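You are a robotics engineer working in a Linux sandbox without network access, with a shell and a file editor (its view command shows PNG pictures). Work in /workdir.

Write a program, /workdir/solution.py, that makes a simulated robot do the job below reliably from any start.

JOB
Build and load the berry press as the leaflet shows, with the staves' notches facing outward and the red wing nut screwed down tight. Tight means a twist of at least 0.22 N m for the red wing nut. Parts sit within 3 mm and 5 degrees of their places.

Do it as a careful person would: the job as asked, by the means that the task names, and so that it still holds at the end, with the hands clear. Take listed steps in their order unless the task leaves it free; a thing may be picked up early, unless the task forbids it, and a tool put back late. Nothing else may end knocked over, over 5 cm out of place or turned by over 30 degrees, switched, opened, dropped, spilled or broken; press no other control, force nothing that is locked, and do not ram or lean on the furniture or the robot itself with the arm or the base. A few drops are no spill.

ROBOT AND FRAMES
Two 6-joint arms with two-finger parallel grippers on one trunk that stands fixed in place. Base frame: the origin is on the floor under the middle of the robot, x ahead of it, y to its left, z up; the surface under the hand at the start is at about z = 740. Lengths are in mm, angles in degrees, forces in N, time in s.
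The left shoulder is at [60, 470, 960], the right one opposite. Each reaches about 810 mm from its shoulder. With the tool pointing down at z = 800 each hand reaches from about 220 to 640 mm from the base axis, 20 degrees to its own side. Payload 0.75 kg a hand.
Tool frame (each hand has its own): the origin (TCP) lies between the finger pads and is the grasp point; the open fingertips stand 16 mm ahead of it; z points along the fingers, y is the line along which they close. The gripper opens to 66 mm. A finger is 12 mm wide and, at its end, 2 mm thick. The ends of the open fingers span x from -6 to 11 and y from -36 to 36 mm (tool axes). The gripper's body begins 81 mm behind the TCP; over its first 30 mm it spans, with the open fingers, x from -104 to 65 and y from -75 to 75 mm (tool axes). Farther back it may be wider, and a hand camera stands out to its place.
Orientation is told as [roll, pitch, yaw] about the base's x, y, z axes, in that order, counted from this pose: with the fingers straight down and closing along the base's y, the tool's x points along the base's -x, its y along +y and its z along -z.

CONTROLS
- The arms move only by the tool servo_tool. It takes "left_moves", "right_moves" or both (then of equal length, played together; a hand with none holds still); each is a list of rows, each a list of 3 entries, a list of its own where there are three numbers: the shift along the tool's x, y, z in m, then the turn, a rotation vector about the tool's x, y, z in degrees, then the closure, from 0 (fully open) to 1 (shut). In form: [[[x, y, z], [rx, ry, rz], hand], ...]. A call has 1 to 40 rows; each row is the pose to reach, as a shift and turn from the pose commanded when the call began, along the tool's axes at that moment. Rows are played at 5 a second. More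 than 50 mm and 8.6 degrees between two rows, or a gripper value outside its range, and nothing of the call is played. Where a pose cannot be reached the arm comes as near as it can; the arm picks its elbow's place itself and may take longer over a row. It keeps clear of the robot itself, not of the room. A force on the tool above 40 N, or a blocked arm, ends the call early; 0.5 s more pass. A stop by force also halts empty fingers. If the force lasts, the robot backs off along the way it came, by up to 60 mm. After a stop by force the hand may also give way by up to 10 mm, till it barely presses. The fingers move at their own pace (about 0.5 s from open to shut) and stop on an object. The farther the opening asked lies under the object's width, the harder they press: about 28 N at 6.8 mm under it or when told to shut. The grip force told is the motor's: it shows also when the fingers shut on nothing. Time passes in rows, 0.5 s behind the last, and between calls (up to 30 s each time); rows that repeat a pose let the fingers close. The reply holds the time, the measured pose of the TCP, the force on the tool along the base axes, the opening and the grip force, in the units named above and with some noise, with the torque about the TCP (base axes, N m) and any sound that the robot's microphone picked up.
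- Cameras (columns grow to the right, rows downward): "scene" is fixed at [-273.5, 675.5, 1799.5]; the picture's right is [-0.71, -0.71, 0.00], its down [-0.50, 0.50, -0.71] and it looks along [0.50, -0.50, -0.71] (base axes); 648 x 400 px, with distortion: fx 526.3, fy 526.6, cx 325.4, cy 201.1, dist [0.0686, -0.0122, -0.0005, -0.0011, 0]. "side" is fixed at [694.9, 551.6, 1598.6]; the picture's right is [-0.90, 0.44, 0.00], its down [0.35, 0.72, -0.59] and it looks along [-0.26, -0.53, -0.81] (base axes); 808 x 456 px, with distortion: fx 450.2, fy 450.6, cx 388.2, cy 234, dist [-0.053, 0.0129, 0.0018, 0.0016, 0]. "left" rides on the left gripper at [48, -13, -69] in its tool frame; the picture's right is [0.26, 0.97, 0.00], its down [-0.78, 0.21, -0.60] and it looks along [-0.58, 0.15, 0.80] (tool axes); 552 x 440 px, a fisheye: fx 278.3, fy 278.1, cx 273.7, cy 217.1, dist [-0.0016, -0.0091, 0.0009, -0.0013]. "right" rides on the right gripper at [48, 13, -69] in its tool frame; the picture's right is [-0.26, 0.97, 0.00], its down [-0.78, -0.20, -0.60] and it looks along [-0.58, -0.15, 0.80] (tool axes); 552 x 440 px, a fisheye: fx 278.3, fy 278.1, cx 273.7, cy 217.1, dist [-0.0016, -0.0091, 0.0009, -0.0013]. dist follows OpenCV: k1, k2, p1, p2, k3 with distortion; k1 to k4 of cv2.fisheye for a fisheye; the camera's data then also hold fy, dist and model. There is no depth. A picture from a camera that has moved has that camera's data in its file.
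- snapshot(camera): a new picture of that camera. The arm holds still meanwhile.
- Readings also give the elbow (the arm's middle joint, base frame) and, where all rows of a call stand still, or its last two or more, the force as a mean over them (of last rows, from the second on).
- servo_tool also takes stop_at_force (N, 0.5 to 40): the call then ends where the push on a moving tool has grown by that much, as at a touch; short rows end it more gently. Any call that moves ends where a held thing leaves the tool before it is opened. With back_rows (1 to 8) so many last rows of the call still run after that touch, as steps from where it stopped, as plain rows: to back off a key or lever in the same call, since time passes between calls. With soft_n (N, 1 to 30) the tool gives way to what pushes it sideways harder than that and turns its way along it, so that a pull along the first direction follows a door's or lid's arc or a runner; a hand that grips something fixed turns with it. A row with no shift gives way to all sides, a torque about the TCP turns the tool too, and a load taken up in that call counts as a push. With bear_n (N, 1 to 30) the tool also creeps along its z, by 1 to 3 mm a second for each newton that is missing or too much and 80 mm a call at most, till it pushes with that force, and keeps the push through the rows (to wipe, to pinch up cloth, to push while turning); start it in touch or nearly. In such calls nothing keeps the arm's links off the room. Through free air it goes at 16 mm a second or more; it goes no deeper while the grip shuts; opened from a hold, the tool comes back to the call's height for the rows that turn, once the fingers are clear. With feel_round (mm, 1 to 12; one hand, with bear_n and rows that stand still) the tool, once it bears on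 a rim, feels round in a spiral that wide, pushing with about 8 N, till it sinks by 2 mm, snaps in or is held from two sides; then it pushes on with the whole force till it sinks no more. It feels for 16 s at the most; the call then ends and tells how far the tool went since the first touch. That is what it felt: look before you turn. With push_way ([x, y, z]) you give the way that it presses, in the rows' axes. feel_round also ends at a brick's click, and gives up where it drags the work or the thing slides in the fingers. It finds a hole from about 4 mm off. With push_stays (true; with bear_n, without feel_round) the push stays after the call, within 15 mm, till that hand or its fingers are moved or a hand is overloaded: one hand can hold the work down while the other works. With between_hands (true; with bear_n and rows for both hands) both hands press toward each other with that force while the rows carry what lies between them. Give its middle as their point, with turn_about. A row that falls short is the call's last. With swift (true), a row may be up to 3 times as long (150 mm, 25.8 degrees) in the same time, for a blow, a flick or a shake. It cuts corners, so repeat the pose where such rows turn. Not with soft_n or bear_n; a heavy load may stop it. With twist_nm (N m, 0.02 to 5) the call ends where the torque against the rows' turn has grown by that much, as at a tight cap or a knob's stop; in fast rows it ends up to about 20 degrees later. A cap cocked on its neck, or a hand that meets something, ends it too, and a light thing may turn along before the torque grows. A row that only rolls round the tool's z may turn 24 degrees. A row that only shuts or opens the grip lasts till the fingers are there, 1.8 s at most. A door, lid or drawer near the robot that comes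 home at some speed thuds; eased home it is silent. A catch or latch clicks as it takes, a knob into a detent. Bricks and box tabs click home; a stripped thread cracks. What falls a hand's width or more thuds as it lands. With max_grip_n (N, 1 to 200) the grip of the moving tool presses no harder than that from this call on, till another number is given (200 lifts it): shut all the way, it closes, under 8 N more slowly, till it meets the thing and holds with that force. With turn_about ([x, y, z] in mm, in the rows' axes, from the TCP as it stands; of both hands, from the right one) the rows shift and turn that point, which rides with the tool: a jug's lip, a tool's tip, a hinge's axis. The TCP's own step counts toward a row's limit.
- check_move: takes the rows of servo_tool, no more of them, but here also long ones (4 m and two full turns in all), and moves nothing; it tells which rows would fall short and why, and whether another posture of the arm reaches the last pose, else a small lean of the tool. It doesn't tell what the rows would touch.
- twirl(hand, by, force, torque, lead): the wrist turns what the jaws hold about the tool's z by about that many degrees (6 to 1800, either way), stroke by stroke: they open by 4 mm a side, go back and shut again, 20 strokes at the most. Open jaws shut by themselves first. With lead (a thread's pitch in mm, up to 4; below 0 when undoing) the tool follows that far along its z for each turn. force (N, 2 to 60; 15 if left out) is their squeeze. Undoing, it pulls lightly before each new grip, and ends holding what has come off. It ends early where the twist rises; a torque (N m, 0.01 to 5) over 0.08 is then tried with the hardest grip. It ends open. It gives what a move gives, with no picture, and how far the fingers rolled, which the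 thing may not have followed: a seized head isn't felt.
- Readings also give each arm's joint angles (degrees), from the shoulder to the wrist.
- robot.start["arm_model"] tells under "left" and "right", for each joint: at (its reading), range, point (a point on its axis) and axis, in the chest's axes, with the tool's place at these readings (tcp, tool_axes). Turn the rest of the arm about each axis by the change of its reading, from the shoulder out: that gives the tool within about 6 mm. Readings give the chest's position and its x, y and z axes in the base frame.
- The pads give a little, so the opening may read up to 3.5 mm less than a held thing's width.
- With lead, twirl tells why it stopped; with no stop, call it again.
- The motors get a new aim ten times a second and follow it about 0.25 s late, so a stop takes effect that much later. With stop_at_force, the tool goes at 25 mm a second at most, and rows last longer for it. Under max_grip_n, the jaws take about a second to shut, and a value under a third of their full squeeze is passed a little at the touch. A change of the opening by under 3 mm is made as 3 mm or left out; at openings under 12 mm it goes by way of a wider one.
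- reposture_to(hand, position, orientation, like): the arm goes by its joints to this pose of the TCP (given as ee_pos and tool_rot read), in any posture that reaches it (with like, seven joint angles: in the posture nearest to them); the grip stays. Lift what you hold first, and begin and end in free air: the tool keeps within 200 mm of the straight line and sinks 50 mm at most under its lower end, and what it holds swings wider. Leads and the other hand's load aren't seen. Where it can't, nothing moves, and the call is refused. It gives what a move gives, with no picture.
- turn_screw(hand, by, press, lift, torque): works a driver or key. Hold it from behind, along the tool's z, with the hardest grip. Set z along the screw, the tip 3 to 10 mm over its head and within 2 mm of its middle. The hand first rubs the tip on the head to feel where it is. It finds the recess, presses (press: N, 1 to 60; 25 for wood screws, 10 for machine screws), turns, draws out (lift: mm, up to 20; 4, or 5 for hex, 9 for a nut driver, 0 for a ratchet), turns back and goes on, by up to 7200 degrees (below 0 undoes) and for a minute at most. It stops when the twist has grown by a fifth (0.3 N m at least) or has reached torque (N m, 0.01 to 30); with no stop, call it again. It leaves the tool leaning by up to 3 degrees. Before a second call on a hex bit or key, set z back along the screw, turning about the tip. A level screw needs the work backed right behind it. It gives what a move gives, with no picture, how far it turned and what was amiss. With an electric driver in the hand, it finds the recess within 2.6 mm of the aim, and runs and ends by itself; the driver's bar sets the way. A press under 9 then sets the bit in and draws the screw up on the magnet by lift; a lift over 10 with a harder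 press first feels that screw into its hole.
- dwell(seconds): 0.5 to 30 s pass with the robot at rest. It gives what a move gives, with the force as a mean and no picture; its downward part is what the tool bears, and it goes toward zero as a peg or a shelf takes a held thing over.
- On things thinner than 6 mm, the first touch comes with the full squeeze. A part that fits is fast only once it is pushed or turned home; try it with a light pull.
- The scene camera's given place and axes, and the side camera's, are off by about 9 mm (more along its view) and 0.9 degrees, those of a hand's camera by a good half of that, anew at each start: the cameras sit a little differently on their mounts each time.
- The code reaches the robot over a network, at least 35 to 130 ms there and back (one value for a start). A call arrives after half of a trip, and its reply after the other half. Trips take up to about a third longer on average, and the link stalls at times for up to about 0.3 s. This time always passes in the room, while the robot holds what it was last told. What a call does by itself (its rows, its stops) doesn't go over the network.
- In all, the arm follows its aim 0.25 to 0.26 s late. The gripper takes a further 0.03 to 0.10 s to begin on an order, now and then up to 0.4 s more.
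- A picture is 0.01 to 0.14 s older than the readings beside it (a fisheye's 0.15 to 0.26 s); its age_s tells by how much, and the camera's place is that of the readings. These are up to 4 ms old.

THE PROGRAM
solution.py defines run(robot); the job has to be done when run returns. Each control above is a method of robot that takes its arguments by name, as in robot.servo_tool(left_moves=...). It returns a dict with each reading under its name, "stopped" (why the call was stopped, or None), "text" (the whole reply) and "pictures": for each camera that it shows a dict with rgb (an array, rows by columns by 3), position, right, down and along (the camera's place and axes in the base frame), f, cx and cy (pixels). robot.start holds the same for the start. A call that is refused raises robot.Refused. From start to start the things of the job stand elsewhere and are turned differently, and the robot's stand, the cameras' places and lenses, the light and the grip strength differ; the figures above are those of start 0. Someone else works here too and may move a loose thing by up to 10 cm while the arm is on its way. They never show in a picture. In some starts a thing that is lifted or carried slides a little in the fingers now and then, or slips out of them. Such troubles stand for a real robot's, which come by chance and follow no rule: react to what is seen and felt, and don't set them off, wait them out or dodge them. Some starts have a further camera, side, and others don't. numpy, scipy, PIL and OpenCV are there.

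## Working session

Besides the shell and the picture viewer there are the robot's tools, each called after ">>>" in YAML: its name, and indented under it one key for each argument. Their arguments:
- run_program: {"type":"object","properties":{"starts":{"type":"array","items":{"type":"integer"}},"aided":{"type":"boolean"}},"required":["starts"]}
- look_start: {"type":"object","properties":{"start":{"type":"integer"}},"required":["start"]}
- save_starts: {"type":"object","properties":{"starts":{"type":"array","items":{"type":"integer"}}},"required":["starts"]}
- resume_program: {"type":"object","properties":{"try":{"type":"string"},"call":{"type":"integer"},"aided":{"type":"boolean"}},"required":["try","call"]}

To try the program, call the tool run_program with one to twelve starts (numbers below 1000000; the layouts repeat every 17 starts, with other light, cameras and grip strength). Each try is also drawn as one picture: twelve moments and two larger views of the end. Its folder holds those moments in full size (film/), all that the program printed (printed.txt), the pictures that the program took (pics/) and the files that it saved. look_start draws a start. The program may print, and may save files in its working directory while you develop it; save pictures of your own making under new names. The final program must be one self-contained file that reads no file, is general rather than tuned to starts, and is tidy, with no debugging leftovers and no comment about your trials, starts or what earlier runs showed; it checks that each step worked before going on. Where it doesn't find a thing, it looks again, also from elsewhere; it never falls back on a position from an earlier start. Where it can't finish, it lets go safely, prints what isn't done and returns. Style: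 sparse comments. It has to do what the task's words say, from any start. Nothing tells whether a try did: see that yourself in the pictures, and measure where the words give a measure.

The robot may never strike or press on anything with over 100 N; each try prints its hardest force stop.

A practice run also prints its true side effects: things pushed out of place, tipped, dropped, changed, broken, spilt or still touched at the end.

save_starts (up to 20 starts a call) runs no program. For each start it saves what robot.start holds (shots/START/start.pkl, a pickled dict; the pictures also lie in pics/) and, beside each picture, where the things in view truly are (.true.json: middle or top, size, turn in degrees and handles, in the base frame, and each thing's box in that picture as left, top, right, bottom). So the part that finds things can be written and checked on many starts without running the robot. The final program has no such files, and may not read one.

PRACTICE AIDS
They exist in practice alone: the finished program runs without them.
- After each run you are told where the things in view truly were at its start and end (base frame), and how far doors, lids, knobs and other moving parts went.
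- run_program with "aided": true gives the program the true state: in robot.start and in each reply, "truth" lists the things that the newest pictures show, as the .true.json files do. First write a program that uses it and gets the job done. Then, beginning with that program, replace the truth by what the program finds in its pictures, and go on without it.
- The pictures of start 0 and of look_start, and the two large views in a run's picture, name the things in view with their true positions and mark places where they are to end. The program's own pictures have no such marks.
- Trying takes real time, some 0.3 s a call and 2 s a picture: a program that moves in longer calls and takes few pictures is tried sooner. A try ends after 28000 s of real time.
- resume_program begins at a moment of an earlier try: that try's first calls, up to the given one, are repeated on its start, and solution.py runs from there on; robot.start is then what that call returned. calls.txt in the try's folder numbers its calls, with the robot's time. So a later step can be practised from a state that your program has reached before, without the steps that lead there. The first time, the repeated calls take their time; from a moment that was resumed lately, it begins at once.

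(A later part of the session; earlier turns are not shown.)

```bash
cd /workdir && cat src/55_planner.py src/24_parts.py src/22_base.py src/20_shapes.py
```

```text
# ---------------------------------------------------------------- choosing moves

def clearance(seat):
    """How far a part has to rise to be free."""
    return seat.depth + 5 if seat else 20


class Planner(Bench):
    @staticmethod
    def holds(kind, T, relief, rise, how=station):
        """Cost and pose for each arm and grasp that can hold a part there."""
        found = {(side, grasp): how(side, kind, T, grasp, relief, rise) for side in SHOULDER for grasp in GRASPS[kind]}
        return {key: value for key, value in found.items() if value[0] < np.inf}

    def takes(self, thing):
        """The ways to take a part from where it is."""
        relief = self.relief(thing)
        found = self.holds(thing.kind, thing.T, relief, clearance(thing.seat))
        if thing.kind is BLOCK and not thing.seat and min([cost for cost, _ in found.values()], default=np.inf) > 4:
            askew = self.holds(BLOCK, thing.T, relief, clearance(None), skewed)
            found = {key: value for key, value in askew.items() if key[1].width < 30} | found
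        return found

    def spots(self, kind, relief, order):
        """Free poses on the table, in the order of a cost of their places."""
        places = [np.array([x, y, TABLE]) for x in np.arange(max(self.front + kind.radius - 10, 245), 640, 20) for y in range(-600, 601, 20)]
        cloud = kind.shape.skin(4) * [1, 1, 0]
        for p in sorted(places, key=order)[:500]:
            for yaw in range(0, kind.period, 45):
                if relief.room(apply(pose(*p, yaw), cloud)) >= 12:
                    yield pose(*p, yaw)

    def halts(self, thing, seat, relief):
        """Where a part may be put down to be taken up anew: the pose, and the seat if it is one."""
        for other in SEATS[thing.kind]:
            if other is not seat and all(t.seat is not other for t in self.things):
                yield self.base @ other.at, other
        for T in self.spots(thing.kind, relief, lambda p: max(norm((p - s)[:2]) for s in SHOULDER.values())):
            yield T, None

    def plan(self, things, seat):
        """The next move toward filling a seat: thing, arm, grasp, the thing's pose, its goal and the seat there."""
        kind, picks, options = seat.kind, {thing: self.takes(thing) for thing in things}, []
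        if kind is STAVE:
            awkward = [t for t in things if picks[t] and min(cost + key[1].cost * 9 for key, (cost, _) in picks[t].items()) > 9]
            things = [t for t in things if t.seat] or awkward or things
        relief = self.relief(*things[:len(things) == 1], *[t for t in things if t.seat is seat])
        if kind is HOOP:
            relief = self.relief(*things, *self.of(STAVE))
        ends = self.holds(kind, self.base @ seat.at, relief, clearance(seat), partial(station, period=15) if kind is NUT else station)

        def pair(thing, places, then, there):
            for key in picks[thing].keys() & places.keys():
                cost = picks[thing][key][0] + places[key][0] + key[1].cost + then + 2 * thing.failures[key]
                options.append((cost, thing, self.arms[key[0]], key[1], picks[thing][key][1], places[key][1], there))
        for thing in things:
            pair(thing, ends, 0, seat)
        if ends and min([o[0] for o in options], default=99) > (8 if seat.narrow else 11):
            thing = min(things, key=lambda t: min([cost for cost, _ in picks[t].values()], default=np.inf))
            first, last = (sorted(d, key=lambda key: d[key][0] + key[1].cost)[:14] for d in (picks[thing], ends))
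            relief, enough = self.relief(thing), len(options) + 100
            for T, there in self.halts(thing, seat, relief) if first else ():
                rise = clearance(there)
                onward = min(station(side, kind, T, grasp, relief, rise)[0] + ends[side, grasp][0] + grasp.cost for side, grasp in last)
                if onward < np.inf:
                    places = {key: station(key[0], kind, T, key[1], relief, rise) for key in (picks[thing] if there else first)}
                    extra = (7 if there.play else 3) if there else 20 if kind is STAVE else 3
                    pair(thing, {key: place for key, place in places.items() if place[0] < np.inf}, onward + extra, there)
                if len(options) > enough:
                    break
        best = min(options, key=lambda o: o[0], default=[np.inf])
        log('plan', kind.name, SEATS[kind].index(seat), 'cost %.1f' % best[0], len(ends), [len(p) for p in picks.values()])  #D
        return best[1:] if best[0] < np.inf else None

    @staticmethod
    def awkwardness(p):
        """About how many extra moves the job takes with the base at this point."""
        left, right = (norm((p - SHOULDER[side])[:2]) for side in ('left', 'right'))
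        ring = np.array([p + polar(a, 62) for a in range(0, 360, 18)])
        far = [np.linalg.norm((ring - SHOULDER[side])[:, :2], axis=1) > 564 for side in ('left', 'right')]
        if min(left, right) > 530 or (far[0] & far[1]).any():
            return 100 + min(left, right) / 100
        return far[0].sum() * 0.6 + np.clip((right - 570) / 16, 0, 7)

    def better_place(self):
        """A pull on the base that pays, if any: the arm, the shift, and the parts that lie in the way."""
        here = self.base[:3, 3]
        movable = [t for t in self.things if t.kind not in (STAVE, BAG)]
        fixed = np.vstack([t.points()[::5] for t in self.things + self.fixtures if t not in movable] + [self.walls])
        trees = [cKDTree(P[:, :2]) for P in [fixed] + [t.points()[::5] for t in movable]]
        feet = np.vstack([BASE.skin(4), SPOUT.skin(4)]) @ self.base[:3, :3].T
        feet = feet[np.linalg.norm(feet[:, :2], axis=1) > 100][::4, :2]

        def room(p):
            return np.array([min(tree.query(feet + p[:2])[0].min(), tree.query(p[:2])[0] - 98) for tree in trees])
        needed, best = np.minimum(room(here) - 1, 12), (self.awkwardness(here), None, None, [])
        for side, aslant, length in product(SHOULDER, span(24, 6), range(20, 200, 10)):
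            shift = polar(heading(SHOULDER[side] - here) + aslant, length)
            goal = here + shift
            cost = max(self.awkwardness(goal + polar(a, 7)) for a in (-45, 45)) + 1 + length / 120 + (aslant / 14) ** 2
            if cost >= best[0] or goal[0] < min(self.front + 100, here[0]) or room(goal)[0] < 18:
                continue
            blocked = (room(goal) < 18) | (np.array([room(p) for p in np.linspace(here, goal, 10)]) < needed).any(0)
            cost += 2.5 * blocked.sum()
            if not blocked[0] and cost < best[0] and self.rim_grasp(side, shift) is not None:
                best = cost, side, shift, [t for t, b in zip(movable, blocked[1:]) if b]
        return best[1:]

    def clearing(self, thing, shift):
        """A move that takes a part out of the way of the base."""
        kind, relief = thing.kind, self.relief(thing)
        picks = self.takes(thing)
        first = sorted(picks, key=lambda key: picks[key][0] + key[1].cost)[:10]
        track = np.linspace(self.base[:3, 3], self.base[:3, 3] + shift, 10)
        home = SHOULDER[min(SHOULDER, key=lambda side: norm(thing.T[:3, 3] - SHOULDER[side]))]

        def order(p):
            close = np.linalg.norm(track - p, axis=1).min() < 145 + kind.radius
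            return norm(p - thing.T[:3, 3]) + 3 * max(0, abs(norm((p - home)[:2]) - 430) - 110) + 1e4 * close
        for T in self.spots(kind, relief, order):
            for side, grasp in first:
                cost, goal = station(side, kind, T, grasp, relief, clearance(None))
                if cost < 3.5:
                    return thing, self.arms[side], grasp, picks[side, grasp][1], goal, None
        return None

    def rim_grasp(self, side, shift):
        """A tool pose on the base's rim from which an arm can draw it that way."""
        poses = [pose(*self.base[:3, 3], heading(shift)) @ Grasp((94.2, 0, 59.5), yaw, 0, 5).T for yaw in (90, 270)]
        return next((T for T in poses if reachable(side, T) and reachable(side, shifted(T, 1.3 * shift))), None)


def arc(r, y, n):
    a = np.degrees(np.arcsin(y / r))
    return [polar(b, r)[:2] for b in np.linspace(a, 180 - a, n)]


def stave_shape():
    trunk = [(a * x, b * y, z) for a in (-1, 1) for b in (-1, 1) for x, y, z in ((13.6, 6.2, 0), (14.5, 7, 5), (14.5, 7, 77.6))]
    tenon = [(14.5, -7, 77.6), (14.5, 1.6, 77.6), (14.5, 1.6, 90), (13.3, -1.8, 95), (13.3, -6.8, 95), (14.5, -7, 90)]
    s = Shape('oak').hull(trunk, step=2, sharp=40)
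    return s.hull([(a * x, y, z) for a in (-1, 1) for x, y, z in tenon], step=2, sharp=40)


def hoop_shape(Ri=67, Ro=73, H=16, L=91.5, lw=10.2, Rc=68.5, zc=7):
    s = Shape('green').lathe([(Rc, 0), (Ro, 0), (Ro, H), (Ri, H), (Ri, zc)], sharp=50)
    for side in (-1, 1):
        s.box((side * (Ro - 1), side * L), (-lw, lw), (0, H), step=2.5)
    return s


def bag_shape(R=47.7, y0=10.7, H=59.1, zc=52, Rt=45.4, yt=12.1, zb=10.1, Rb=44.4):
    rings = ((Rb, y0 + 1, 0), (R, y0, zb), (R, y0, zc), (Rt, yt, H))
    return Shape('berry').hull([(x, y - 29.5, z) for r, flat, z in rings for x, y in arc(r, flat, 17)], step=3, sharp=80)


def board_shape(R=53, H=13.7, ky=28, kr=7.8, kb=5.8, kh=40, y0=0.3, hr=9):
    s = Shape('beech')
    outer, inner = arc(R, y0, 25), arc(hr, y0, 5)
    for k in range(4):
        s.hull([(x, y - 26.5, z) for x, y in outer[6 * k:6 * k + 7] + inner[k:k + 2] for z in (0, H)], step=3, sharp=40,
               keep=lambda a, b: norm(a - b) < 30 or max(a[1], b[1]) < -26)
    return s.lathe([(0, H), (kb, H), (kr, kh), (0, kh)], centre=(0, ky - 26.5), step=2, hide=(1,))


def block_shape():
    return Shape('walnut').box((-11.1, 11.1), (-27.1, 27.1), (0.9, 35.1), step=2.5)


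def plate_shape(R=37.6, t=5.5, rb=15.8, H=19.5, rh=7.6):
    s = Shape('grey').lathe([(rh, t - 0.5), (R, t - 0.5), (R, t), (rb, t), (rb, H), (rh, H)], step=2.5, hide=(0,))
    return s.lathe([(rh, 0), (R - 1, 0), (R - 1, t - 1), (rh, t - 1)], weight=0)


def nut_shape(R=16.6, H=24.8, rh=6.7, L=44.5, t=5.3, z0=5.4, z1=24.4, ze=13.8, xe=33):
    s = Shape('red').lathe([(rh, 0), (R, 0), (R, H), (rh, H)], step=2.5)
    for side in (-1, 1):
        s.hull([(side * x, y, z) for y in (-t, t) for x, z in ((14, z0), (xe, z0), (L, ze), (L, z1), (14, z1))], step=2.5, sharp=50)
    return s


class Kind:
    """A kind of part, or a group of them: shape, the turn after which it looks the same, and its level as supplied."""

    def __init__(self, name, shape, period, level=TABLE, slots=(np.eye(4),)):
        self.name, self.shape, self.period, self.level = name, shape, period, level
        self.parts = [(shape, at) for at in slots]
        corners = np.vstack([apply(at, np.vstack(shape.corners)) for at in slots])
        self.middle = (corners.min(0) + corners.max(0)) / 2
        self.radius = np.linalg.norm(corners - self.middle, axis=1).max()


BAG = Kind('pulp bag', bag_shape(), 360, TABLE + 4)
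STAVE = Kind('stave', stave_shape(), 360, TABLE + 8)
HOOP = Kind('hoop', hoop_shape(), 180)
BOARD = Kind('half board', board_shape(), 360)
BLOCK = Kind('block', block_shape(), 180)
PLATE = Kind('plate', plate_shape(), 15)
NUT = Kind('wing nut', nut_shape(), 180)
BAG_PAIR = Kind('tray', BAG.shape, 180, BAG.level, [pose(yaw=a) @ pose(y=35) for a in (0, 180)])
STAVE_ROWS = Kind('rack', STAVE.shape, 360, STAVE.level, [pose(x, y) for y in (30, -30) for x in range(-88, 89, 44)])
RACK = Kind('rack', Shape().box((-117, 117), (-47, 47), (-8, 11), weight=0), 180)
TRAY = Kind('tray', Shape().box((-68, 68), (-77, 77), (-4, 12), weight=0), 180)


def base_shape():
    s = Shape('green').lathe([(0, 39.7), (91.6, 39.7), (93.5, 46), (97, 62), (91.5, 62), (91.5, FLOOR), (0, FLOOR)], hide=(5,), sharp=40)
    top, slant = 67.3, np.tan(np.radians(18))
    for k in range(10):
        at = pose(yaw=18 + 36 * k)
        wall = [(77.3, FLOOR), (77.3, top), (72.1, top), (70.2, 64.6), (70.2, FLOOR)]
        s.hull(apply(at, [(r, side * r * slant, z) for side in (-1, 1) for r, z in wall]), sharp=35,
               keep=lambda a, b: min(a[2], b[2]) > 60 and norm(a - b) > 20)
        lip = [(50.6, FLOOR), (50.6, top), (54.2, top), (55.2, 65.5), (55.2, FLOOR)]
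        s.hull(apply(at, [(r, y, z) for y in (-10, 10) for r, z in lip]), sharp=35, keep=lambda a, b: max(a[2], b[2]) > 60)
        wedge = [(59, 3.2, FLOOR), (59, 3.2, 64), (59.6, 2.2, top), (73.4, 7.9, FLOOR), (73.4, 7.9, 64), (73.4, 6.7, top)]
        s.hull(apply(pose(yaw=36 * k), [(r, side * y, z) for side in (-1, 1) for r, y, z in wedge]), sharp=35,
               keep=lambda a, b: min(a[2], b[2]) > 66)
    s.prism([(-9.1, FLOOR), (9.1, FLOOR), (6.4, 57.4), (-6.4, 57.4)], (-46, 46))
    leg = [(105.7, 10, 2.5), (88, 10, 2.5), (76.6, 12.8, 39.7), (50, 12.8, 39.7)]
    for a in (90, 210, 330):
        s.hull(apply(pose(yaw=a), [(r, side * y, z) for side in (-1, 1) for r, y, z in leg]), keep=lambda a, b: min(a[2], b[2]) < 30)
    return s


FLOOR, SPINDLE_TOP = 50.0, 216.0
BASE = base_shape()
SPINDLE = Shape('steel').lathe([(0, 57), (6.9, 57), (6.9, SPINDLE_TOP - 4), (3.9, SPINDLE_TOP), (0, SPINDLE_TOP)], hide=(1,))
PRESS = [(BASE, np.eye(4)), (SPINDLE, np.eye(4))]
SPOUT = Shape().box((-8, 8), (-127, -85), (15, 50), weight=0)


def finger_shape(side):
    def points(rows):
        return [(x, side * y, z) for x, y, z in rows]
    blade = [(8.8, 0, 16), (-0.9, 0, 16), (8.8, 2.1, 16), (-0.9, 2.1, 16),
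             (20.2, 5.7, -42), (20.2, 27.8, -42), (-25.8, 6.9, -54), (-25.8, 26, -54)]
    shape = Shape('dark').hull(points(blade), step=1.5, sharp=120, keep=lambda a, b: max(a[2], b[2]) > 0)
    swollen = [(x + np.sign(x - 4), y + (1 if i % 2 * (i > 3) or i in (2, 3) else -1), z + 1) for i, (x, y, z) in enumerate(blade)]
    shape.cover = Shape().hull(points(swollen), weight=0)
    knuckle = [(21, -41), (26, -46), (28, -54), (25, -61), (20, -80), (-26, -80), (-27, -52)]
    shape.cover.hull(points([(x, y, z) for x, z in knuckle for y in (4.5, 29)]), weight=0)
    return shape


FINGERS = {side: finger_shape(side) for side in (-1, 1)}


def fingers(width, **options):
    return [Body(FINGERS[side], pose(y=side * width / 2), **options) for side in (-1, 1)]


def hand_shape(side):
    body = Shape().box((-26, 26), (-76, 76), (-112, -76), weight=0).box((-104, -20), (-24, 24), (-140, -92), weight=0)
    return body.box((25, 68), (side * 3, side * 25), (-95, -66), weight=0).box((-35, 35), (-35, 35), (-235, -110), weight=0)


HANDS = {'left': hand_shape(-1), 'right': hand_shape(1)}


@lru_cache(None)
def hand_cloud(side, width):
    """Points on the gripper's body and its fingers, in the tool's frame; a narrow gap between the fingers counts as solid."""
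    clouds = [HANDS[side].skin(7)]
    for way, finger in FINGERS.items():
        tip, rest = finger.skin(2), finger.cover.skin(5)
        points = np.vstack([tip[tip[:, 2] > -25], rest[rest[:, 2] <= -25]])
        clouds.append(points + EY * way * width / 2)
    if width < 26:
        clouds.append(points[::3] * [1, 0, 1])
    return np.vstack(clouds)
```

```bash
cd /workdir && cat src/10_geom.py src/15_kin.py src/35_fit.py src/37_find.py | head -430
```

```text
from collections import Counter
from copy import copy
from functools import lru_cache, partial
from itertools import product

import numpy as np
import cv2
from scipy.ndimage import maximum_filter1d
from scipy.optimize import least_squares
from scipy.spatial import ConvexHull, cKDTree
from scipy.spatial.transform import Rotation

TABLE = 740.0
EX, EY, EZ = np.eye(3)


# ---------------------------------------------------------------- geometry

def unit(v):
    v = np.asarray(v, float)
    return v / (np.linalg.norm(v, axis=-1, keepdims=True) + 1e-12)


def norm(v):
    return float(np.linalg.norm(v))


def wrap(a, period=360.0):
    return (a + period / 2) % period - period / 2


def heading(v):
    return float(np.degrees(np.arctan2(v[1], v[0])))


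def polar(angle, r=1.0, z=0.0):
    return np.array([r * np.cos(np.radians(angle)), r * np.sin(np.radians(angle)), z])


def pose(x=0.0, y=0.0, z=0.0, yaw=0.0):
    T = turn(EZ * yaw)
    T[:3, 3] = x, y, z
    return T


def turn(rotvec):
    T = np.eye(4)
    T[:3, :3] = cv2.Rodrigues(np.radians(rotvec))[0]
    return T


def motion(d):
    """Pose from a shift (mm) and a rotation vector (degrees)."""
    T = turn(d[3:])
    T[:3, 3] = d[:3]
    return T


def offset(T):
    return np.r_[T[:3, 3], Rotation.from_matrix(T[:3, :3]).as_rotvec(degrees=True)]


def inv(T):
    M = np.eye(4)
    M[:3, :3] = T[:3, :3].T
    M[:3, 3] = -T[:3, :3].T @ T[:3, 3]
    return M


def apply(T, P):
    return np.asarray(P, float) @ T[:3, :3].T + T[:3, 3]


def shifted(T, d):
    M = T.copy()
    M[:3, 3] += d
    return M


def yaw_of(T):
    return heading(T[:3, 0])


def lean_of(T):
    return float(np.degrees(np.arccos(np.clip(T[2, 2], -1, 1))))


def gap(A, B):
    """Distance and angle between two poses."""
    d = offset(inv(A) @ B)
    return norm(d[:3]), norm(d[3:])


# ---------------------------------------------------------------- kinematics

SHOULDER = {'left': np.array([60.0, 470.0, 960.0]), 'right': np.array([60.0, -470.0, 960.0])}
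DOWN = turn(EY * 180)
UPPER, FORE, HAND = np.array([59.55, 0, 300.0]), 300.0, 199.8
REACH = 590.0
PLATFORM = np.array([160.0, 838.0])  # its front face and its top


def forward(side, q):
    T = pose(*SHOULDER[side], q[0]) @ turn(EY * q[1]) @ pose(*UPPER) @ turn(EY * q[2]) @ pose(z=FORE, yaw=q[3])
    return T @ turn(EY * q[4]) @ pose(z=HAND, yaw=q[5])


def wrist(side, T):
    return T[:3, 3] - HAND * T[:3, 2] - SHOULDER[side]


def joints(side, T):
    w, upper, bend = wrist(side, T), norm(UPPER), np.arctan2(UPPER[0], UPPER[2])
    elbow = np.arccos(np.clip((w @ w - upper ** 2 - FORE ** 2) / (2 * FORE * upper), -1, 1))
    lift = np.arctan2(np.hypot(w[0], w[1]), w[2]) - np.arctan2(FORE * np.sin(elbow), upper + FORE * np.cos(elbow))
    q = np.r_[heading(w), np.degrees([lift - bend, elbow + bend])]
    M = (inv(pose(yaw=q[0]) @ turn(EY * (q[1] + q[2]))) @ T)[:3, :3]
    return np.r_[q, heading(M[:, 2]), np.degrees(np.arccos(np.clip(M[2, 2], -1, 1))), heading(M[2] * [-1, 1, 1])]


def change(A, B):
    """Shift and turn from pose A to pose B, along the base axes."""
    return np.r_[B[:3, 3] - A[:3, 3], Rotation.from_matrix(B[:3, :3] @ A[:3, :3].T).as_rotvec(degrees=True)]


def jacobian(side, q):
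    T = forward(side, q)
    return np.transpose([change(T, forward(side, q + 0.01 * e)) / 0.01 for e in np.eye(6)])


class View:
    """A picture, with its camera's mount on the tool and the tool's estimated pose."""

    def __init__(self, pic, tool, mount, white=np.zeros(3), own=()):
        self.pic, self.lens = pic, Lens(pic)
        self.tool, self.mount, self.own = tool, mount, list(own)
        logs = np.log(cv2.GaussianBlur(pic['rgb'].astype(np.float32), (0, 0), 0.6) + 10) - np.float32(white)
        r, g, b = np.moveaxis(logs, 2, 0)
        self.tones = np.dstack([(r + g + b) / 3, r - g, b - g])
        self.masks = {}

    @property
    def camera(self):
        return self.tool @ self.mount

    def project(self, P):
        return self.lens.project(apply(inv(self.camera), P))

    def on_level(self, uv, z):
        D = self.lens.rays(uv) @ self.camera[:3, :3].T
        eye = self.camera[:3, 3]
        return eye + D * ((z - eye[2]) / np.minimum(D[:, 2], -1e-3))[:, None]

    def mask(self, colour):
        if colour not in self.masks:
            self.masks[colour] = COLOURS[colour](*np.moveaxis(self.tones, 2, 0)).astype(np.float32)
        return self.masks[colour]

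    def clear(self):
        """1 where the picture shows neither the lens's rim nor the hand."""
        if 'clear' not in self.masks:
            mask = self.lens.inside(np.dstack(np.meshgrid(*map(np.arange, self.lens.size))), 0).astype(np.float32)
            for shape, T, _ in solids(self, []):
                for corners in shape.cover.corners:
                    P = (corners + (corners[:, None] - corners) * np.linspace(0, 1, 6)[:, None, None, None]).reshape(-1, 3)
                    cv2.fillConvexPoly(mask, cv2.convexHull(self.project(apply(T, P)).astype(np.int32)), 0)
            self.masks['clear'] = mask
        return self.masks['clear']


class Body:
    """Shapes whose common pose a fit may change by about sigma, along and about the axes of a pivot."""

    def __init__(self, parts, T, sigma=0.0, held=False, pivot=None, seen=1.0):
        self.parts = [(parts, np.eye(4))] if isinstance(parts, Shape) else parts
        self.held, self.seen, self.prior = held, seen, T
        self.pivot = pivot if pivot is not None else np.eye(4) if held else pose(*T[:3, 3], yaw_of(T))
        self.sigma = np.maximum(np.broadcast_to(sigma, 6), 1e-3)
        self.d = np.zeros(6)
        self.score, self.count, self.spread = 0.0, 0, self.sigma

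    @property
    def T(self):
        return self.pivot @ motion(self.d) @ inv(self.pivot) @ self.prior

    def placed(self, view):
        return view.tool @ self.T if self.held else self.T


def solids(view, bodies):
    return [(shape, body.placed(view) @ at, body.seen) for body in bodies + view.own for shape, at in body.parts]


def covered(eye, P, things):
    hidden = np.zeros(len(P), bool)
    for shape, T, seen in things:
        M = inv(T)
        hidden[~hidden] = (shape if seen else shape.cover).hides(apply(M, eye), apply(M, P[~hidden]))
    return hidden


class Trace:
    """The edge points of one shape that a view shows, and the steps in the picture near them."""

    def __init__(self, view, shape, T, things, cropped=True):
        eye = view.camera[:3, 3]
        E = shape.outline(apply(inv(T), eye))
        E[:, :9] = np.c_[apply(T, E[:, :3]), E[:, 3:6] @ T[:3, :3].T, E[:, 6:9] @ T[:3, :3].T]
        E = E[view.lens.inside(view.project(E[:, :3]))] if cropped else E[np.abs(E[:, 6:9]).sum(1) > 0]
        E = E[~covered(eye, E[:, :3], things)]
        self.colour, self.P, self.uv = shape.colour, E[:, :3], view.project(E[:, :3])
        along = view.project(self.P + 0.1 * E[:, 3:6]) - self.uv
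        self.normal = unit(along) @ [[0, 1], [-1, 0]]
        self.normal[((view.project(self.P + 0.1 * E[:, 6:9]) - self.uv) * self.normal).sum(1) < 0] *= -1
        self.weight = E[:, 9] * np.minimum(1, np.linalg.norm(along, axis=1) / 0.07)
        self.rim = np.abs(E[:, 6:9]).sum(1) > 0
        if self.rim.any():
            beyond = eye + 1500 * view.lens.rays((self.uv + 2.5 * self.normal)[self.rim]) @ view.camera[:3, :3].T
            self.rim[self.rim] = ~covered(eye, beyond, [t for t in things if t[0].colour == shape.colour])

    def search(self, view, reach):
        s = np.arange(-reach - 4, reach + 5.0)
        line = self.uv[:, None] + s[:, None] * self.normal[:, None]
        side = (self.normal @ [[0, 1], [-1, 0]])[:, None] * 1.2
        tones = sum(sample(view.tones, line + k * side) for k in (-1, 0, 1)) / 3
        step = np.linalg.norm((tones[:, 2:] - tones[:, :-2]) * [1.0, 1.5, 1.5], axis=2)
        a, b, c = step[:, 2:-4], step[:, 3:-3], step[:, 4:-2]
        self.place = s[4:-4] + np.clip(0.5 * (a - c) / np.minimum(a - 2 * b + c, -1e-6), -0.5, 0.5)
        self.strength = np.where((b >= a) & (b > c) & (b > 0.025), b ** 2 / (b ** 2 + 0.07 ** 2), 0)
        m = sample(view.mask(self.colour), line)
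        inner, outer = (m[:, 1:-7] + m[:, 2:-6]) / 2, (m[:, 6:-2] + m[:, 7:-1]) / 2
        self.strength *= np.where(self.rim[:, None], (0.02 + inner) * (1 - 0.9 * outer), 0.4 * (0.05 + inner * outer))
        self.strength *= view.lens.inside(line[:, 4:-4], 2)

    def pull(self, view, X, width):
        """How far off the nearby steps lie, how well they match, and how that changes with each point."""
        now = view.project(X)
        miss = self.place - ((now - self.uv) * self.normal).sum(1)[:, None]
        like = self.strength * np.exp(-0.5 * (miss / width) ** 2)
        total = like.sum(1)
        grad = np.stack([((view.project(X + 0.1 * e) - now) * self.normal).sum(1) for e in np.eye(3)], 1) / 0.1
        return (like * miss).sum(1) / (total + 1e-9), total, grad


def fit(view, bodies, tool_sigma=0.0, reach=10, finest=0.8):
    """Moves the bodies and the view's tool pose till the bodies' edges lie on the picture's."""
    hand = Body([], view.tool, tool_sigma, pivot=pose(*view.tool[:3, 3]))
    watched = [b for b in bodies if b.seen]
    free = [hand] + [b for b in watched if b.sigma.max() > 0.01]
    stiffness = np.concatenate([b.sigma ** -2.0 for b in free])
    width = reach / 2
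    while True:
        things, traces = solids(view, bodies), []
        for b in watched:
            for shape, at in b.parts:
                trace = Trace(view, shape, b.placed(view) @ at, things)
                trace.search(view, int(2.5 * width) + 1)
                traces.append((b, trace, apply(inv(b.placed(view)), trace.P)))
        for w in np.maximum(width * np.array([1, 1, 0.8, 0.65, 0.55]), finest):
            H, g = np.diag(stiffness), -stiffness * np.concatenate([b.d for b in free])
            for b in watched:
                b.count = b.matched = 1e-9
            for b, trace, P in traces:
                X = apply(b.placed(view), P)
                miss, total, grad = trace.pull(view, X, w)
                weight = trace.weight * np.where(trace.rim, 1, min(1, (1.5 / w) ** 2))
                trust = weight * total / (total + 0.08)
                b.count, b.matched = b.count + weight.sum(), b.matched + trust.sum()
                trust *= b.seen * np.minimum(1, 0.25 + total) / (4 * min(w, 2.5) ** 2)
                J = np.zeros((len(X), len(g)))
                for i, f in enumerate(free):
                    if f is b or (f is hand and not b.held):
                        G = view.tool @ f.pivot if f.held else f.pivot
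                        arm = np.radians(np.cross(X - apply(G, f.d[:3]), grad))
                        J[:, 6 * i:6 * i + 6] = np.c_[grad @ G[:3, :3], arm @ G[:3, :3]] * (1 if f is b else -1)
                H += J.T @ (J * trust[:, None])
                g += J.T @ (trust * miss)
            for b, step in zip(free, np.linalg.solve(H, g).reshape(-1, 6)):
                b.d = b.d + step
            view.tool = hand.T
        if width <= finest:
            break
        width = max(width * 0.5, finest)
    for b in watched:
        b.score = b.matched / (b.count + 1)
    for b, spread in zip(free, np.sqrt(np.diag(np.linalg.inv(H))).reshape(-1, 6)):
        b.spread = spread
    view.score = sum(b.matched for b in watched if not b.held) / sum([1] + [b.count for b in watched if not b.held])
    view.spread, view.knowledge = hand.spread, np.linalg.inv(np.linalg.inv(H)[:6, :6]) - np.diag(stiffness[:6])


def hunt(view, parts, starts, reach):
    """For each start pose, the nearby level shift at which the outline best fences in the parts' colour."""
    colour = parts[0][0].colour
    blur = max(1.0, reach / 12)
    mask = cv2.GaussianBlur(view.mask(colour), (0, 0), blur)
    clear = view.clear()
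    grid = np.stack(np.meshgrid(*[np.linspace(-reach, reach, 13)] * 2), -1).reshape(-1, 1, 2)
    found = []
    for T in starts:
        things = [(shape, T @ at, 1) for shape, at in parts]
        traces = [Trace(view, shape, at, things, False) for shape, at, _ in things]
        uv, normal = (np.vstack([getattr(t, name)[t.rim] for t in traces]) for name in ('uv', 'normal'))
        if len(uv) < 8:
            continue
        every = len(uv) // 120 + 1
        uv, normal = uv[::every] + grid, normal[::every] * 1.8 * blur
        match = ((sample(mask, uv - normal) - sample(mask, uv + normal)) * sample(clear, uv)).mean(1)
        middle = apply(T, parts[0][0].ball()[0])
        moved = view.on_level(view.project(middle) + grid[match.argmax()], middle[2])[0]
        found.append((match.max(), shifted(T, moved - middle)))
    return sorted(found, key=lambda f: -f[0])


def swing(view, body, steps):
    """Starts a body at that one of a grid of motions at which its outline best fences in its colour."""
    shape, frame = body.parts[0][0], view.tool @ body.pivot if body.held else body.pivot
    trace = Trace(view, shape, body.placed(view), solids(view, [body]))
    if trace.rim.sum() < 8:
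        return
    every = np.flatnonzero(trace.rim)[::trace.rim.sum() // 150 + 1]
    P, normal, weight = apply(inv(frame), trace.P[every]), trace.normal[every], trace.weight[every]
    mask, D = cv2.GaussianBlur(view.mask(shape.colour), (0, 0), 1.5), np.array(list(product(*steps)), float)
    turns = Rotation.from_rotvec(D[:, 3:], degrees=True).as_matrix()
    uv = view.project(apply(frame, P @ turns.transpose(0, 2, 1) + D[:, None, :3]))
    match = (sample(mask, uv - 2.5 * normal) - sample(mask, uv + 2.5 * normal)) @ weight / weight.sum()
    body.d = D[np.argmax(match - 0.01 * np.linalg.norm(D / body.sigma, axis=1))]


def span(reach, step):
    return np.arange(-reach, reach + step / 2, step)


def blobs(view, colour, level, least):
    """Where the patches of a colour lie at that level, and their areas in square millimetres."""
    mask = cv2.morphologyEx((view.mask(colour) * view.clear() > 0.5).astype(np.uint8), cv2.MORPH_OPEN, np.ones((3, 3)))
    _, _, stats, middles = cv2.connectedComponentsWithStats(mask)
    found = []
    for pixels, uv in zip(stats[1:, cv2.CC_STAT_AREA], middles[1:]):
        p = view.on_level(uv, level)[0]
        scale = norm(p - view.camera[:3, 3]) / view.lens.f[0]
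        if pixels * scale ** 2 > least and pixels > 40 and 120 < p[0] < 800 and abs(p[1]) < 750:
            found.append((p, pixels * scale ** 2, scale))
    return found


def merit(view, body):
    """How well a fitted body matches: its edges, the colour they fence in, and how much of it is in view."""
    things, eye = solids(view, [body]), view.camera[:3, 3]
    steps, shown = [[0]], []
    for shape, T, _ in things[:len(body.parts)]:
        trace, mask = Trace(view, shape, T, things), view.mask(shape.colour)
        steps.append((sample(mask, trace.uv - 3 * trace.normal) - sample(mask, trace.uv + 3 * trace.normal))[trace.rim])
        uv = view.project(apply(T, shape.skin(6)))
        shown.append((sample(view.clear(), uv) * view.lens.inside(uv)).mean())
    return body.score * np.concatenate(steps).mean() * np.mean(shown)


def appraise(view, kind, T, reach):
    """A body of that kind fitted near a pose on its level, with its merit."""
    tool, body = view.tool, Body(kind.parts, T, (8, 8, 0, 0, 0, 10))
    fit(view, [body], (0, 0, 3, 0.3, 0.3, 0), reach)
    body.view, body.merit = view, merit(view, body) + max(0, body.score - 0.55)
    view.tool = tool
    return body


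def spot(view, kind):
    """Bodies of a kind that the view shows on their level."""
    for p, area, scale in blobs(view, kind.shape.colour, kind.level + kind.middle[2], 0.35 * kind.radius ** 2):
        if area > 12 * kind.radius ** 2 or scale > 2.0:
            continue
        starts = [pose(p[0], p[1], kind.level, yaw) for yaw in range(0, kind.period, 15)]
        tried = []
        for match, T in hunt(view, kind.parts, starts, min(0.8 * kind.radius, 50) / scale):
            if match < 0.12 or len(tried) == 3:
                break
            if all(abs(wrap(yaw_of(T) - yaw_of(S), kind.period)) > 35 for S in tried):
                tried.append(T)
                T = hunt(view, kind.parts, [T @ pose(yaw=a) for a in (-6, 0, 6)], 12)[0][1]
                yield appraise(view, kind, T, int(3 + 6 / scale))


def spot_group(views, group, shifts):
    """The best match of a group of parts; as a row also matches when shifted by a part, the views vote on that."""
    found = sorted((body for view in views for body in spot(view, group)), key=lambda b: -b.merit)
    if not found:
        return None
    witnesses = list(dict.fromkeys(b.view for b in found if norm(b.T[:3, 3] - found[0].T[:3, 3]) < 100))[:4]
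    votes = [[appraise(view, group, found[0].T @ pose(x), 10) for view in witnesses] for x in shifts]
    return max(max(votes, key=lambda bodies: sum(b.merit for b in bodies)), key=lambda b: b.merit)


def table_front(views):
    """How near a thing may stand: a little behind the last edge across the table that is neither a seam nor a shadow."""
    across = np.arange(150, 400, 1.5)
    P, rows = np.stack(np.meshgrid(across, np.arange(-560, 560, 8.0), TABLE), -1)[:, :, 0], []
    for view in views:
        uv = view.project(P)
        sees = (sample(view.clear(), uv) > 0.99) & (np.linalg.norm(P - view.camera[:3, 3], axis=2) < 480)
        tones = cv2.blur(sample(view.tones, uv), (1, 5)) * [0.5, 3, 3]
        sharp = maximum_filter1d(np.linalg.norm(tones[:, 8:-5] - tones[:, 5:-8], axis=2), 7, axis=1)
        lasting = np.linalg.norm(tones[:, 13:] - tones[:, :-13], axis=2)
        rows.append(np.ma.array(np.minimum(sharp, lasting), mask=~(sees[:, 13:] & sees[:, :-13])))
    step = np.ma.median(np.ma.vstack(rows), 0).filled(0)
    return across[5:-8][step >= 0.75 * step.max()][-1] + 20


def walls(views):
    """Points of the table where the leaflet or a wall stands."""
    P = np.stack(np.meshgrid(np.arange(564, 900, 6.0), np.arange(-800, 800, 6.0), TABLE), -1)[:, :, 0]
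    wood, paper = np.zeros((2, *P.shape[:2]))
    for view in views:
        uv = view.project(P)
        sees = sample(view.clear(), uv) * view.lens.inside(uv) * (np.linalg.norm(P - view.camera[:3, 3], axis=2) < 750)
        wood += sees * sample(view.mask('table'), uv)
        paper += sees * sample(view.mask('paper'), uv)
    _, labels, stats, _ = cv2.connectedComponentsWithStats((paper > np.maximum(wood, 0.7)).astype(np.uint8))
    large = ((labels > 0) & (stats[labels, cv2.CC_STAT_AREA] > 300)).astype(np.uint8)
    return P[cv2.morphologyEx(large, cv2.MORPH_CLOSE, np.ones((9, 9))) > 0]
```

```bash
cd /workdir && cat dev/st.py dev/dg.py lg && python3 dev/st.py 026 && ls runs | tail -8
```

```text
"""st.py RUN... : true stave radius/tilt and hoop offset over time (changes only)"""
from replay import *
import sys,replay,re
for run in sys.argv[1:]:
    d=sorted(glob.glob('/workdir/runs/%s*'%run))[0]; L=open(d+'/log.txt').read()
    marks={m[2]:int(m[1]) for m in re.finditer(r'\[(\d+) \d+\] MARK (.*?) real',L)}
    C=calls(run); snaps=[c for c,r in C.items() if r[0]=='snapshot']; seen={}; B=None; last=None
    for c in snaps:
        tr=C[c][2]['truth']; tr=tr.get('things',tr) if isinstance(tr,dict) else tr
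        base=[x for x in tr if x['name']=='press base']
        if base: B=pose(*base[0]['centre'][:2],TABLE,base[0]['yaw'])@pose(y=8.4)
        if B is None or c<marks['pulp bag']: continue
        for x in tr:
            p=apply(inv(B),x['centre'])
            if 'stave' in x['name'] and np.hypot(*p[:2])<70 and p[2]<100: seen[round((heading(p)-18)/36)%10]=(np.hypot(*p[:2]),x['tilt'])
            if 'hoop' in x['name'] and np.hypot(*p[:2])<20: seen['h']=p
        if c in [max(s for s in snaps if s<=m) for k,m in marks.items() if k in('stave','hoop','half board')]:
            print(run[-2:],c,' '.join('%4.1f%s'%(seen[k][0]-62.7,'/%d'%seen[k][1] if seen[k][1] else '  ') for k in range(10) if k in seen),'hoop',seen.get('h'))
    calls.cache_clear()
"""dg.py RUN : digest of events per start"""
import sys,glob,re,os
for d in sorted(glob.glob('/workdir/runs/%s*'%sys.argv[1])):
    if not os.path.exists(d+'/log.txt'): continue
    ev=[]; k=''; n=0
    for l in open(d+'/log.txt'):
        m=re.match(r'\[(\d+) \d+\] (.*)',l)
        if not m: continue
        c,t=m[1],re.sub(r' +',' ',m[2])
        if t.startswith('plan'): k=re.match(r'plan (.*?) \d',t)[1].split()[-1]
        e=None
        if t.startswith('SNAGGED'): e='snag'
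        elif t.startswith('RECOVER'): e='DROP' if 'dropped' in t else 'recover'
        elif t.startswith('LOST'): e='LOST-'+re.match(r'LOST (.*?) \[',t)[1].split()[-1]
        elif t.startswith('STOPPED') and 'torque' not in t: e='STOP('+('force' if 'force' in t else 'left' if 'left the' in t else t[20:50])+')'
        elif t.startswith('SHORT'): e='short'
        elif 'TRIES' in t: e='tries%s(%s)'%(re.search(r'TRIES (\d+)',t)[1],t.split()[1])
        elif 'AMISS' in t: e='amiss'
        elif t.startswith('NO FREE'): e='noroute'
        elif t.startswith('REFUSED'): e='REFUSED'
        elif t.startswith('RIGHT'): e='RIGHT'
        elif t.startswith('gripped again'): e='regrip'
        elif t.startswith('stroke'): n+=1; last=t
        elif t.startswith('END'): e='real'+t.split()[-1]; k=''
        if e: ev.append('%s:%s@%s'%(k,e,c))
    p=[l.strip() for l in open(d+'/printed.txt') if 'Not fin' in l or 'Error' in l]
    print(os.path.basename(d)[4:],'strokes',n,' '.join(ev),p or '')
#!/bin/bash
# lg RUN [pattern] : compact log
f=$(ls -d /workdir/runs/$1* | head -1)/log.txt
grep -v '^left_\|^rig\|^  ' $f | grep -E "${2:-.}" | sed -E 's/ +/ /g; s/\[ /[/g; s/ \]/]/g; s/-0\.([] ])/0\1/g; s/\.([] ])/\1/g' | cut -c1-${W:-150}
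26 330 -0.4   -0.4    1.0    0.8    1.1    0.9    0.1   -0.3   -0.3   -1.0   hoop None
26 350 -0.4   -0.4    1.0    0.8   -0.9/3 -1.3/3  0.1   -0.3   -0.3   -1.0   hoop [ -0.6  -0.4 135. ]
26 612 -0.4   -0.4    1.0    0.8    0.1    0.9    0.1   -0.3   -0.9   -0.1/1 hoop [  0.4  -0.4 135. ]
025_start46
025_start47
026_start48
026_start49
026_start50
026_start51
026_start52
026_start53
```

```bash
cd /workdir && python3 dev/st.py 026_start49 026_start50 026_start51 026_start52 026_start53; python3 dev/dg.py 026; W=170 ./lg 026_start48 | awk '/plan hoop/{f=1} f' | head -40
```

```text
49 353  0.4    0.0    0.6    0.5   -0.7   -0.6    0.5    0.0    0.7    1.4   hoop None
49 373  0.4    0.0    0.6    0.5   -2.0/3 -1.6/3  0.5    0.0    0.7    1.4   hoop [  0.1  -1.3 135. ]
49 698 -0.6    0.0    0.6    0.5    0.2   -0.8/1  0.5    0.0    0.7    0.1   hoop [ -2.   -0.6 135. ]
50 311 -0.1    0.6    0.9    1.1   -0.0    0.2   -0.0   -0.3   -0.3    0.2   hoop None
50 334 -0.1    1.1    0.9/1  1.1   -1.0/3 -1.7/4 -0.0   -0.3   -0.3    0.2   hoop [  0.2   1.6 135. ]
50 772 -0.1   -0.3   -0.1    0.5   -0.0    0.5    0.5   -0.3    0.5   -0.1   hoop [  1.1  -0.4 135. ]
51 356  0.2    1.0    0.3    0.7   -0.4    0.1   -0.6   -0.8    0.5    1.3   hoop None
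51 420  0.7    1.0    0.3    0.7   -0.4    0.1   -0.6   -0.8    0.5    0.4   hoop [ -0.9   0.8 135. ]
51 522  0.7    1.0    0.3    0.7   -0.4    0.1   -0.6   -0.8    0.5    0.4   hoop [ -0.9   0.8 135. ]
52 461  0.0    0.6    0.6    1.5   -0.1    0.3    0.6   -0.7   -0.3    0.4   hoop None
52 487  0.0    0.6    0.6    1.5    0.4   -0.7/2  0.6    0.3   -0.3    0.4   hoop [ -2.1  -0.6 135. ]
52 604  0.0    0.6    0.6    1.5    0.4   -0.7/2  0.6    0.3   -0.3    0.4   hoop [ -1.1  -0.5 135. ]
53 319  0.7   -0.3   -0.5    0.0   -0.6    0.1    0.2    0.2    0.5    0.5   hoop None
53 338  0.7   -0.3   -0.5    0.0   -1.6/2  0.5    0.2    0.2    0.5    0.5   hoop [ -0.9   0.8 135. ]
53 630 -0.2    0.2   -0.6    0.0   -0.8/1  0.5    0.2    0.2    0.5   -0.4   hoop [ -1.9   0.9 135. ]
start48 strokes 13 bag:amiss@119 board:snag@398 board:snag@426 board:snag@464 board:snag@472 board:amiss@576 board:amiss@576 board:amiss@596 block:snag@632 :real2210@916 
start49 strokes 0 :STOP(force)@52 bag:amiss@107 board:snag@397 board:snag@421 board:snag@515 board:snag@567 board:amiss@609 board:snag@656 plate:snag@776 plate:snag@792 :real1899@799 ['Not finished: the plate could not be put down']
start50 strokes 13 board:snag@357 board:snag@376 board:snag@419 board:snag@466 board:snag@531 board:snag@553 board:snag@672 hoop:amiss@725 hoop:amiss@748 hoop:amiss@772 block:amiss@841 :real2885@1050 
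start51 strokes 13 bag:amiss@107 bag:amiss@125 hoop:amiss@376 hoop:amiss@399 :real1974@790 
start52 strokes 13 hoop:STOP(force)@482 :real2168@877 
start53 strokes 14 bag:amiss@100 board:snag@381 board:snag@404 board:snag@440 board:snag@471 board:snag@474 board:snag@520 block:LOST-block@649 nut:short@782 nut:short@784 :real2430@958 
[330 549] plan hoop 0 cost 1.9 81 [48]
[330 549] move left 25 lean 0 [325.7 318.6 740] [387.5 101.1 867.6] True
[332 556] arrived [0.7 -0.6 1.7 -0.2 -0.4 -0.1]
[333 556] sight hoop score 0.67 merit 0.29 [0.4 -0.7 0 0 0 -0.4] [-0.3 -0.2 3.4 0.6 0.5 0]
[334 558] settled [0 0.1 -0.4 -0.2 0.2 -0.1]
[335 560] settled [-0.8 0.4 0.7 -0.2 0.1 -0.1]
[336 561] gripped 24.70 24.50 26.10 [0.8 -0.3 -0.9 0 -0.1 0]
[338 568] arrived [0.3 1.8 -2.3 0.4 0.2 0]
[339 568] grip 0.65 0.63 [0.5 -0.1 -0.4 0.1 -0.5 0]
[339 568] aim 0.61 [0.3 -0.1 1.1 0 0 -0.1]
[342 572] settled [0.2 0 1.4 -0.2 0 0]
[343 572] grip 0.64 0.62 [0.1 0 -0.2 0 -0.2 0]
[343 572] aim 0.62 [0.3 0.1 -0.1 0 0.1 -0.1]
[343 572] gate [0 0 1.8 -0.3 0.1 0.2]
[344 574] sunk to 8 [0.5 0.4 -10.1 0.1 0.4 0.1] [0.4 -1.1 0.6]
[345 576] sunk to 5 [0.3 0.8 -5.6 0.2 0.4 0.1] [1.4 -0.4 2.5]
[350 581] PLACED hoop score 0.60 [0 -0.1 -2.5 1.7 -1.1]
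[350 581] seated hoop score 0.58 [0.5 -0.5 0 0 -0.7] TRUE [-0.7 -0.4 -0.6] yaw -0.3 tilt 0 base [-0.1 3.2]
[350 581] MARK hoop real 802
[350 581] plan half board 0 cost 7.7 12 [97, 81]
[350 581] move right 99 lean 0 [396.9 -287.8 740] [261.5 -20 740] False
[351 585] arrived [-2.9 -1.2 4.6 0.3 -1.2 -0.2]
[352 589] arrived [-0.9 0.5 1.1 0 -0.2 0.1]
[353 589] sight half board score 0.65 merit 0.39 [-4.7 3.4 0 0 0 0.9] [-2.5 0.8 0.4 -0.4 0.2 0]
[354 591] settled [0.2 -0.8 0.7 -0.1 0 0.2]
[356 594] settled [-0.5 -0.4 -0.4 -0.3 -0.3 -0.1]
[357 595] gripped 14.40 15 26.10 [0.4 0.4 0.5 0.3 0.3 0.1]
[359 600] arrived [-0.3 0 -1.4 0 -0.1 0.4]
[360 600] grip 0.50 0.50 [0.6 0 -0.6 0 -1.5 0]
[361 602] settled [-1.5 -0.1 -0.3 -0.1 0.1 0.2]
[362 603] sunk to -2 [-1.3 0.4 0.6 0 0 0.3] [-1 -3.3 7.8]
[366 608] plan half board 0 cost 3.6 12 [94, 83]
[366 608] move left 34 lean 12 [261.5 -20 740] [414.9 102.2 852] True
[367 613] arrived [-2.1 0.4 5.6 -0.1 -1 0]
[368 618] arrived [1.7 0.1 -1.2 0 0 -0.1]
[369 618] sight half board score 0.74 merit 0.35 [1.7 -1.3 0 0 0 -0.4] [0.7 -0.6 0.4 0.1 0.1 0]
[373 624] settled [0 -0.4 1.6 -0.2 0.2 0]
[375 627] settled [0.7 0.3 0 0.2 -0.1 -0.1]
[376 628] gripped 14.40 15 25.80 [-0.7 -0.2 -0.1 -0.2 0.1 0.1]
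[378 636] arrived [0.5 1.6 7.1 -0.5 -0.7 0]
```

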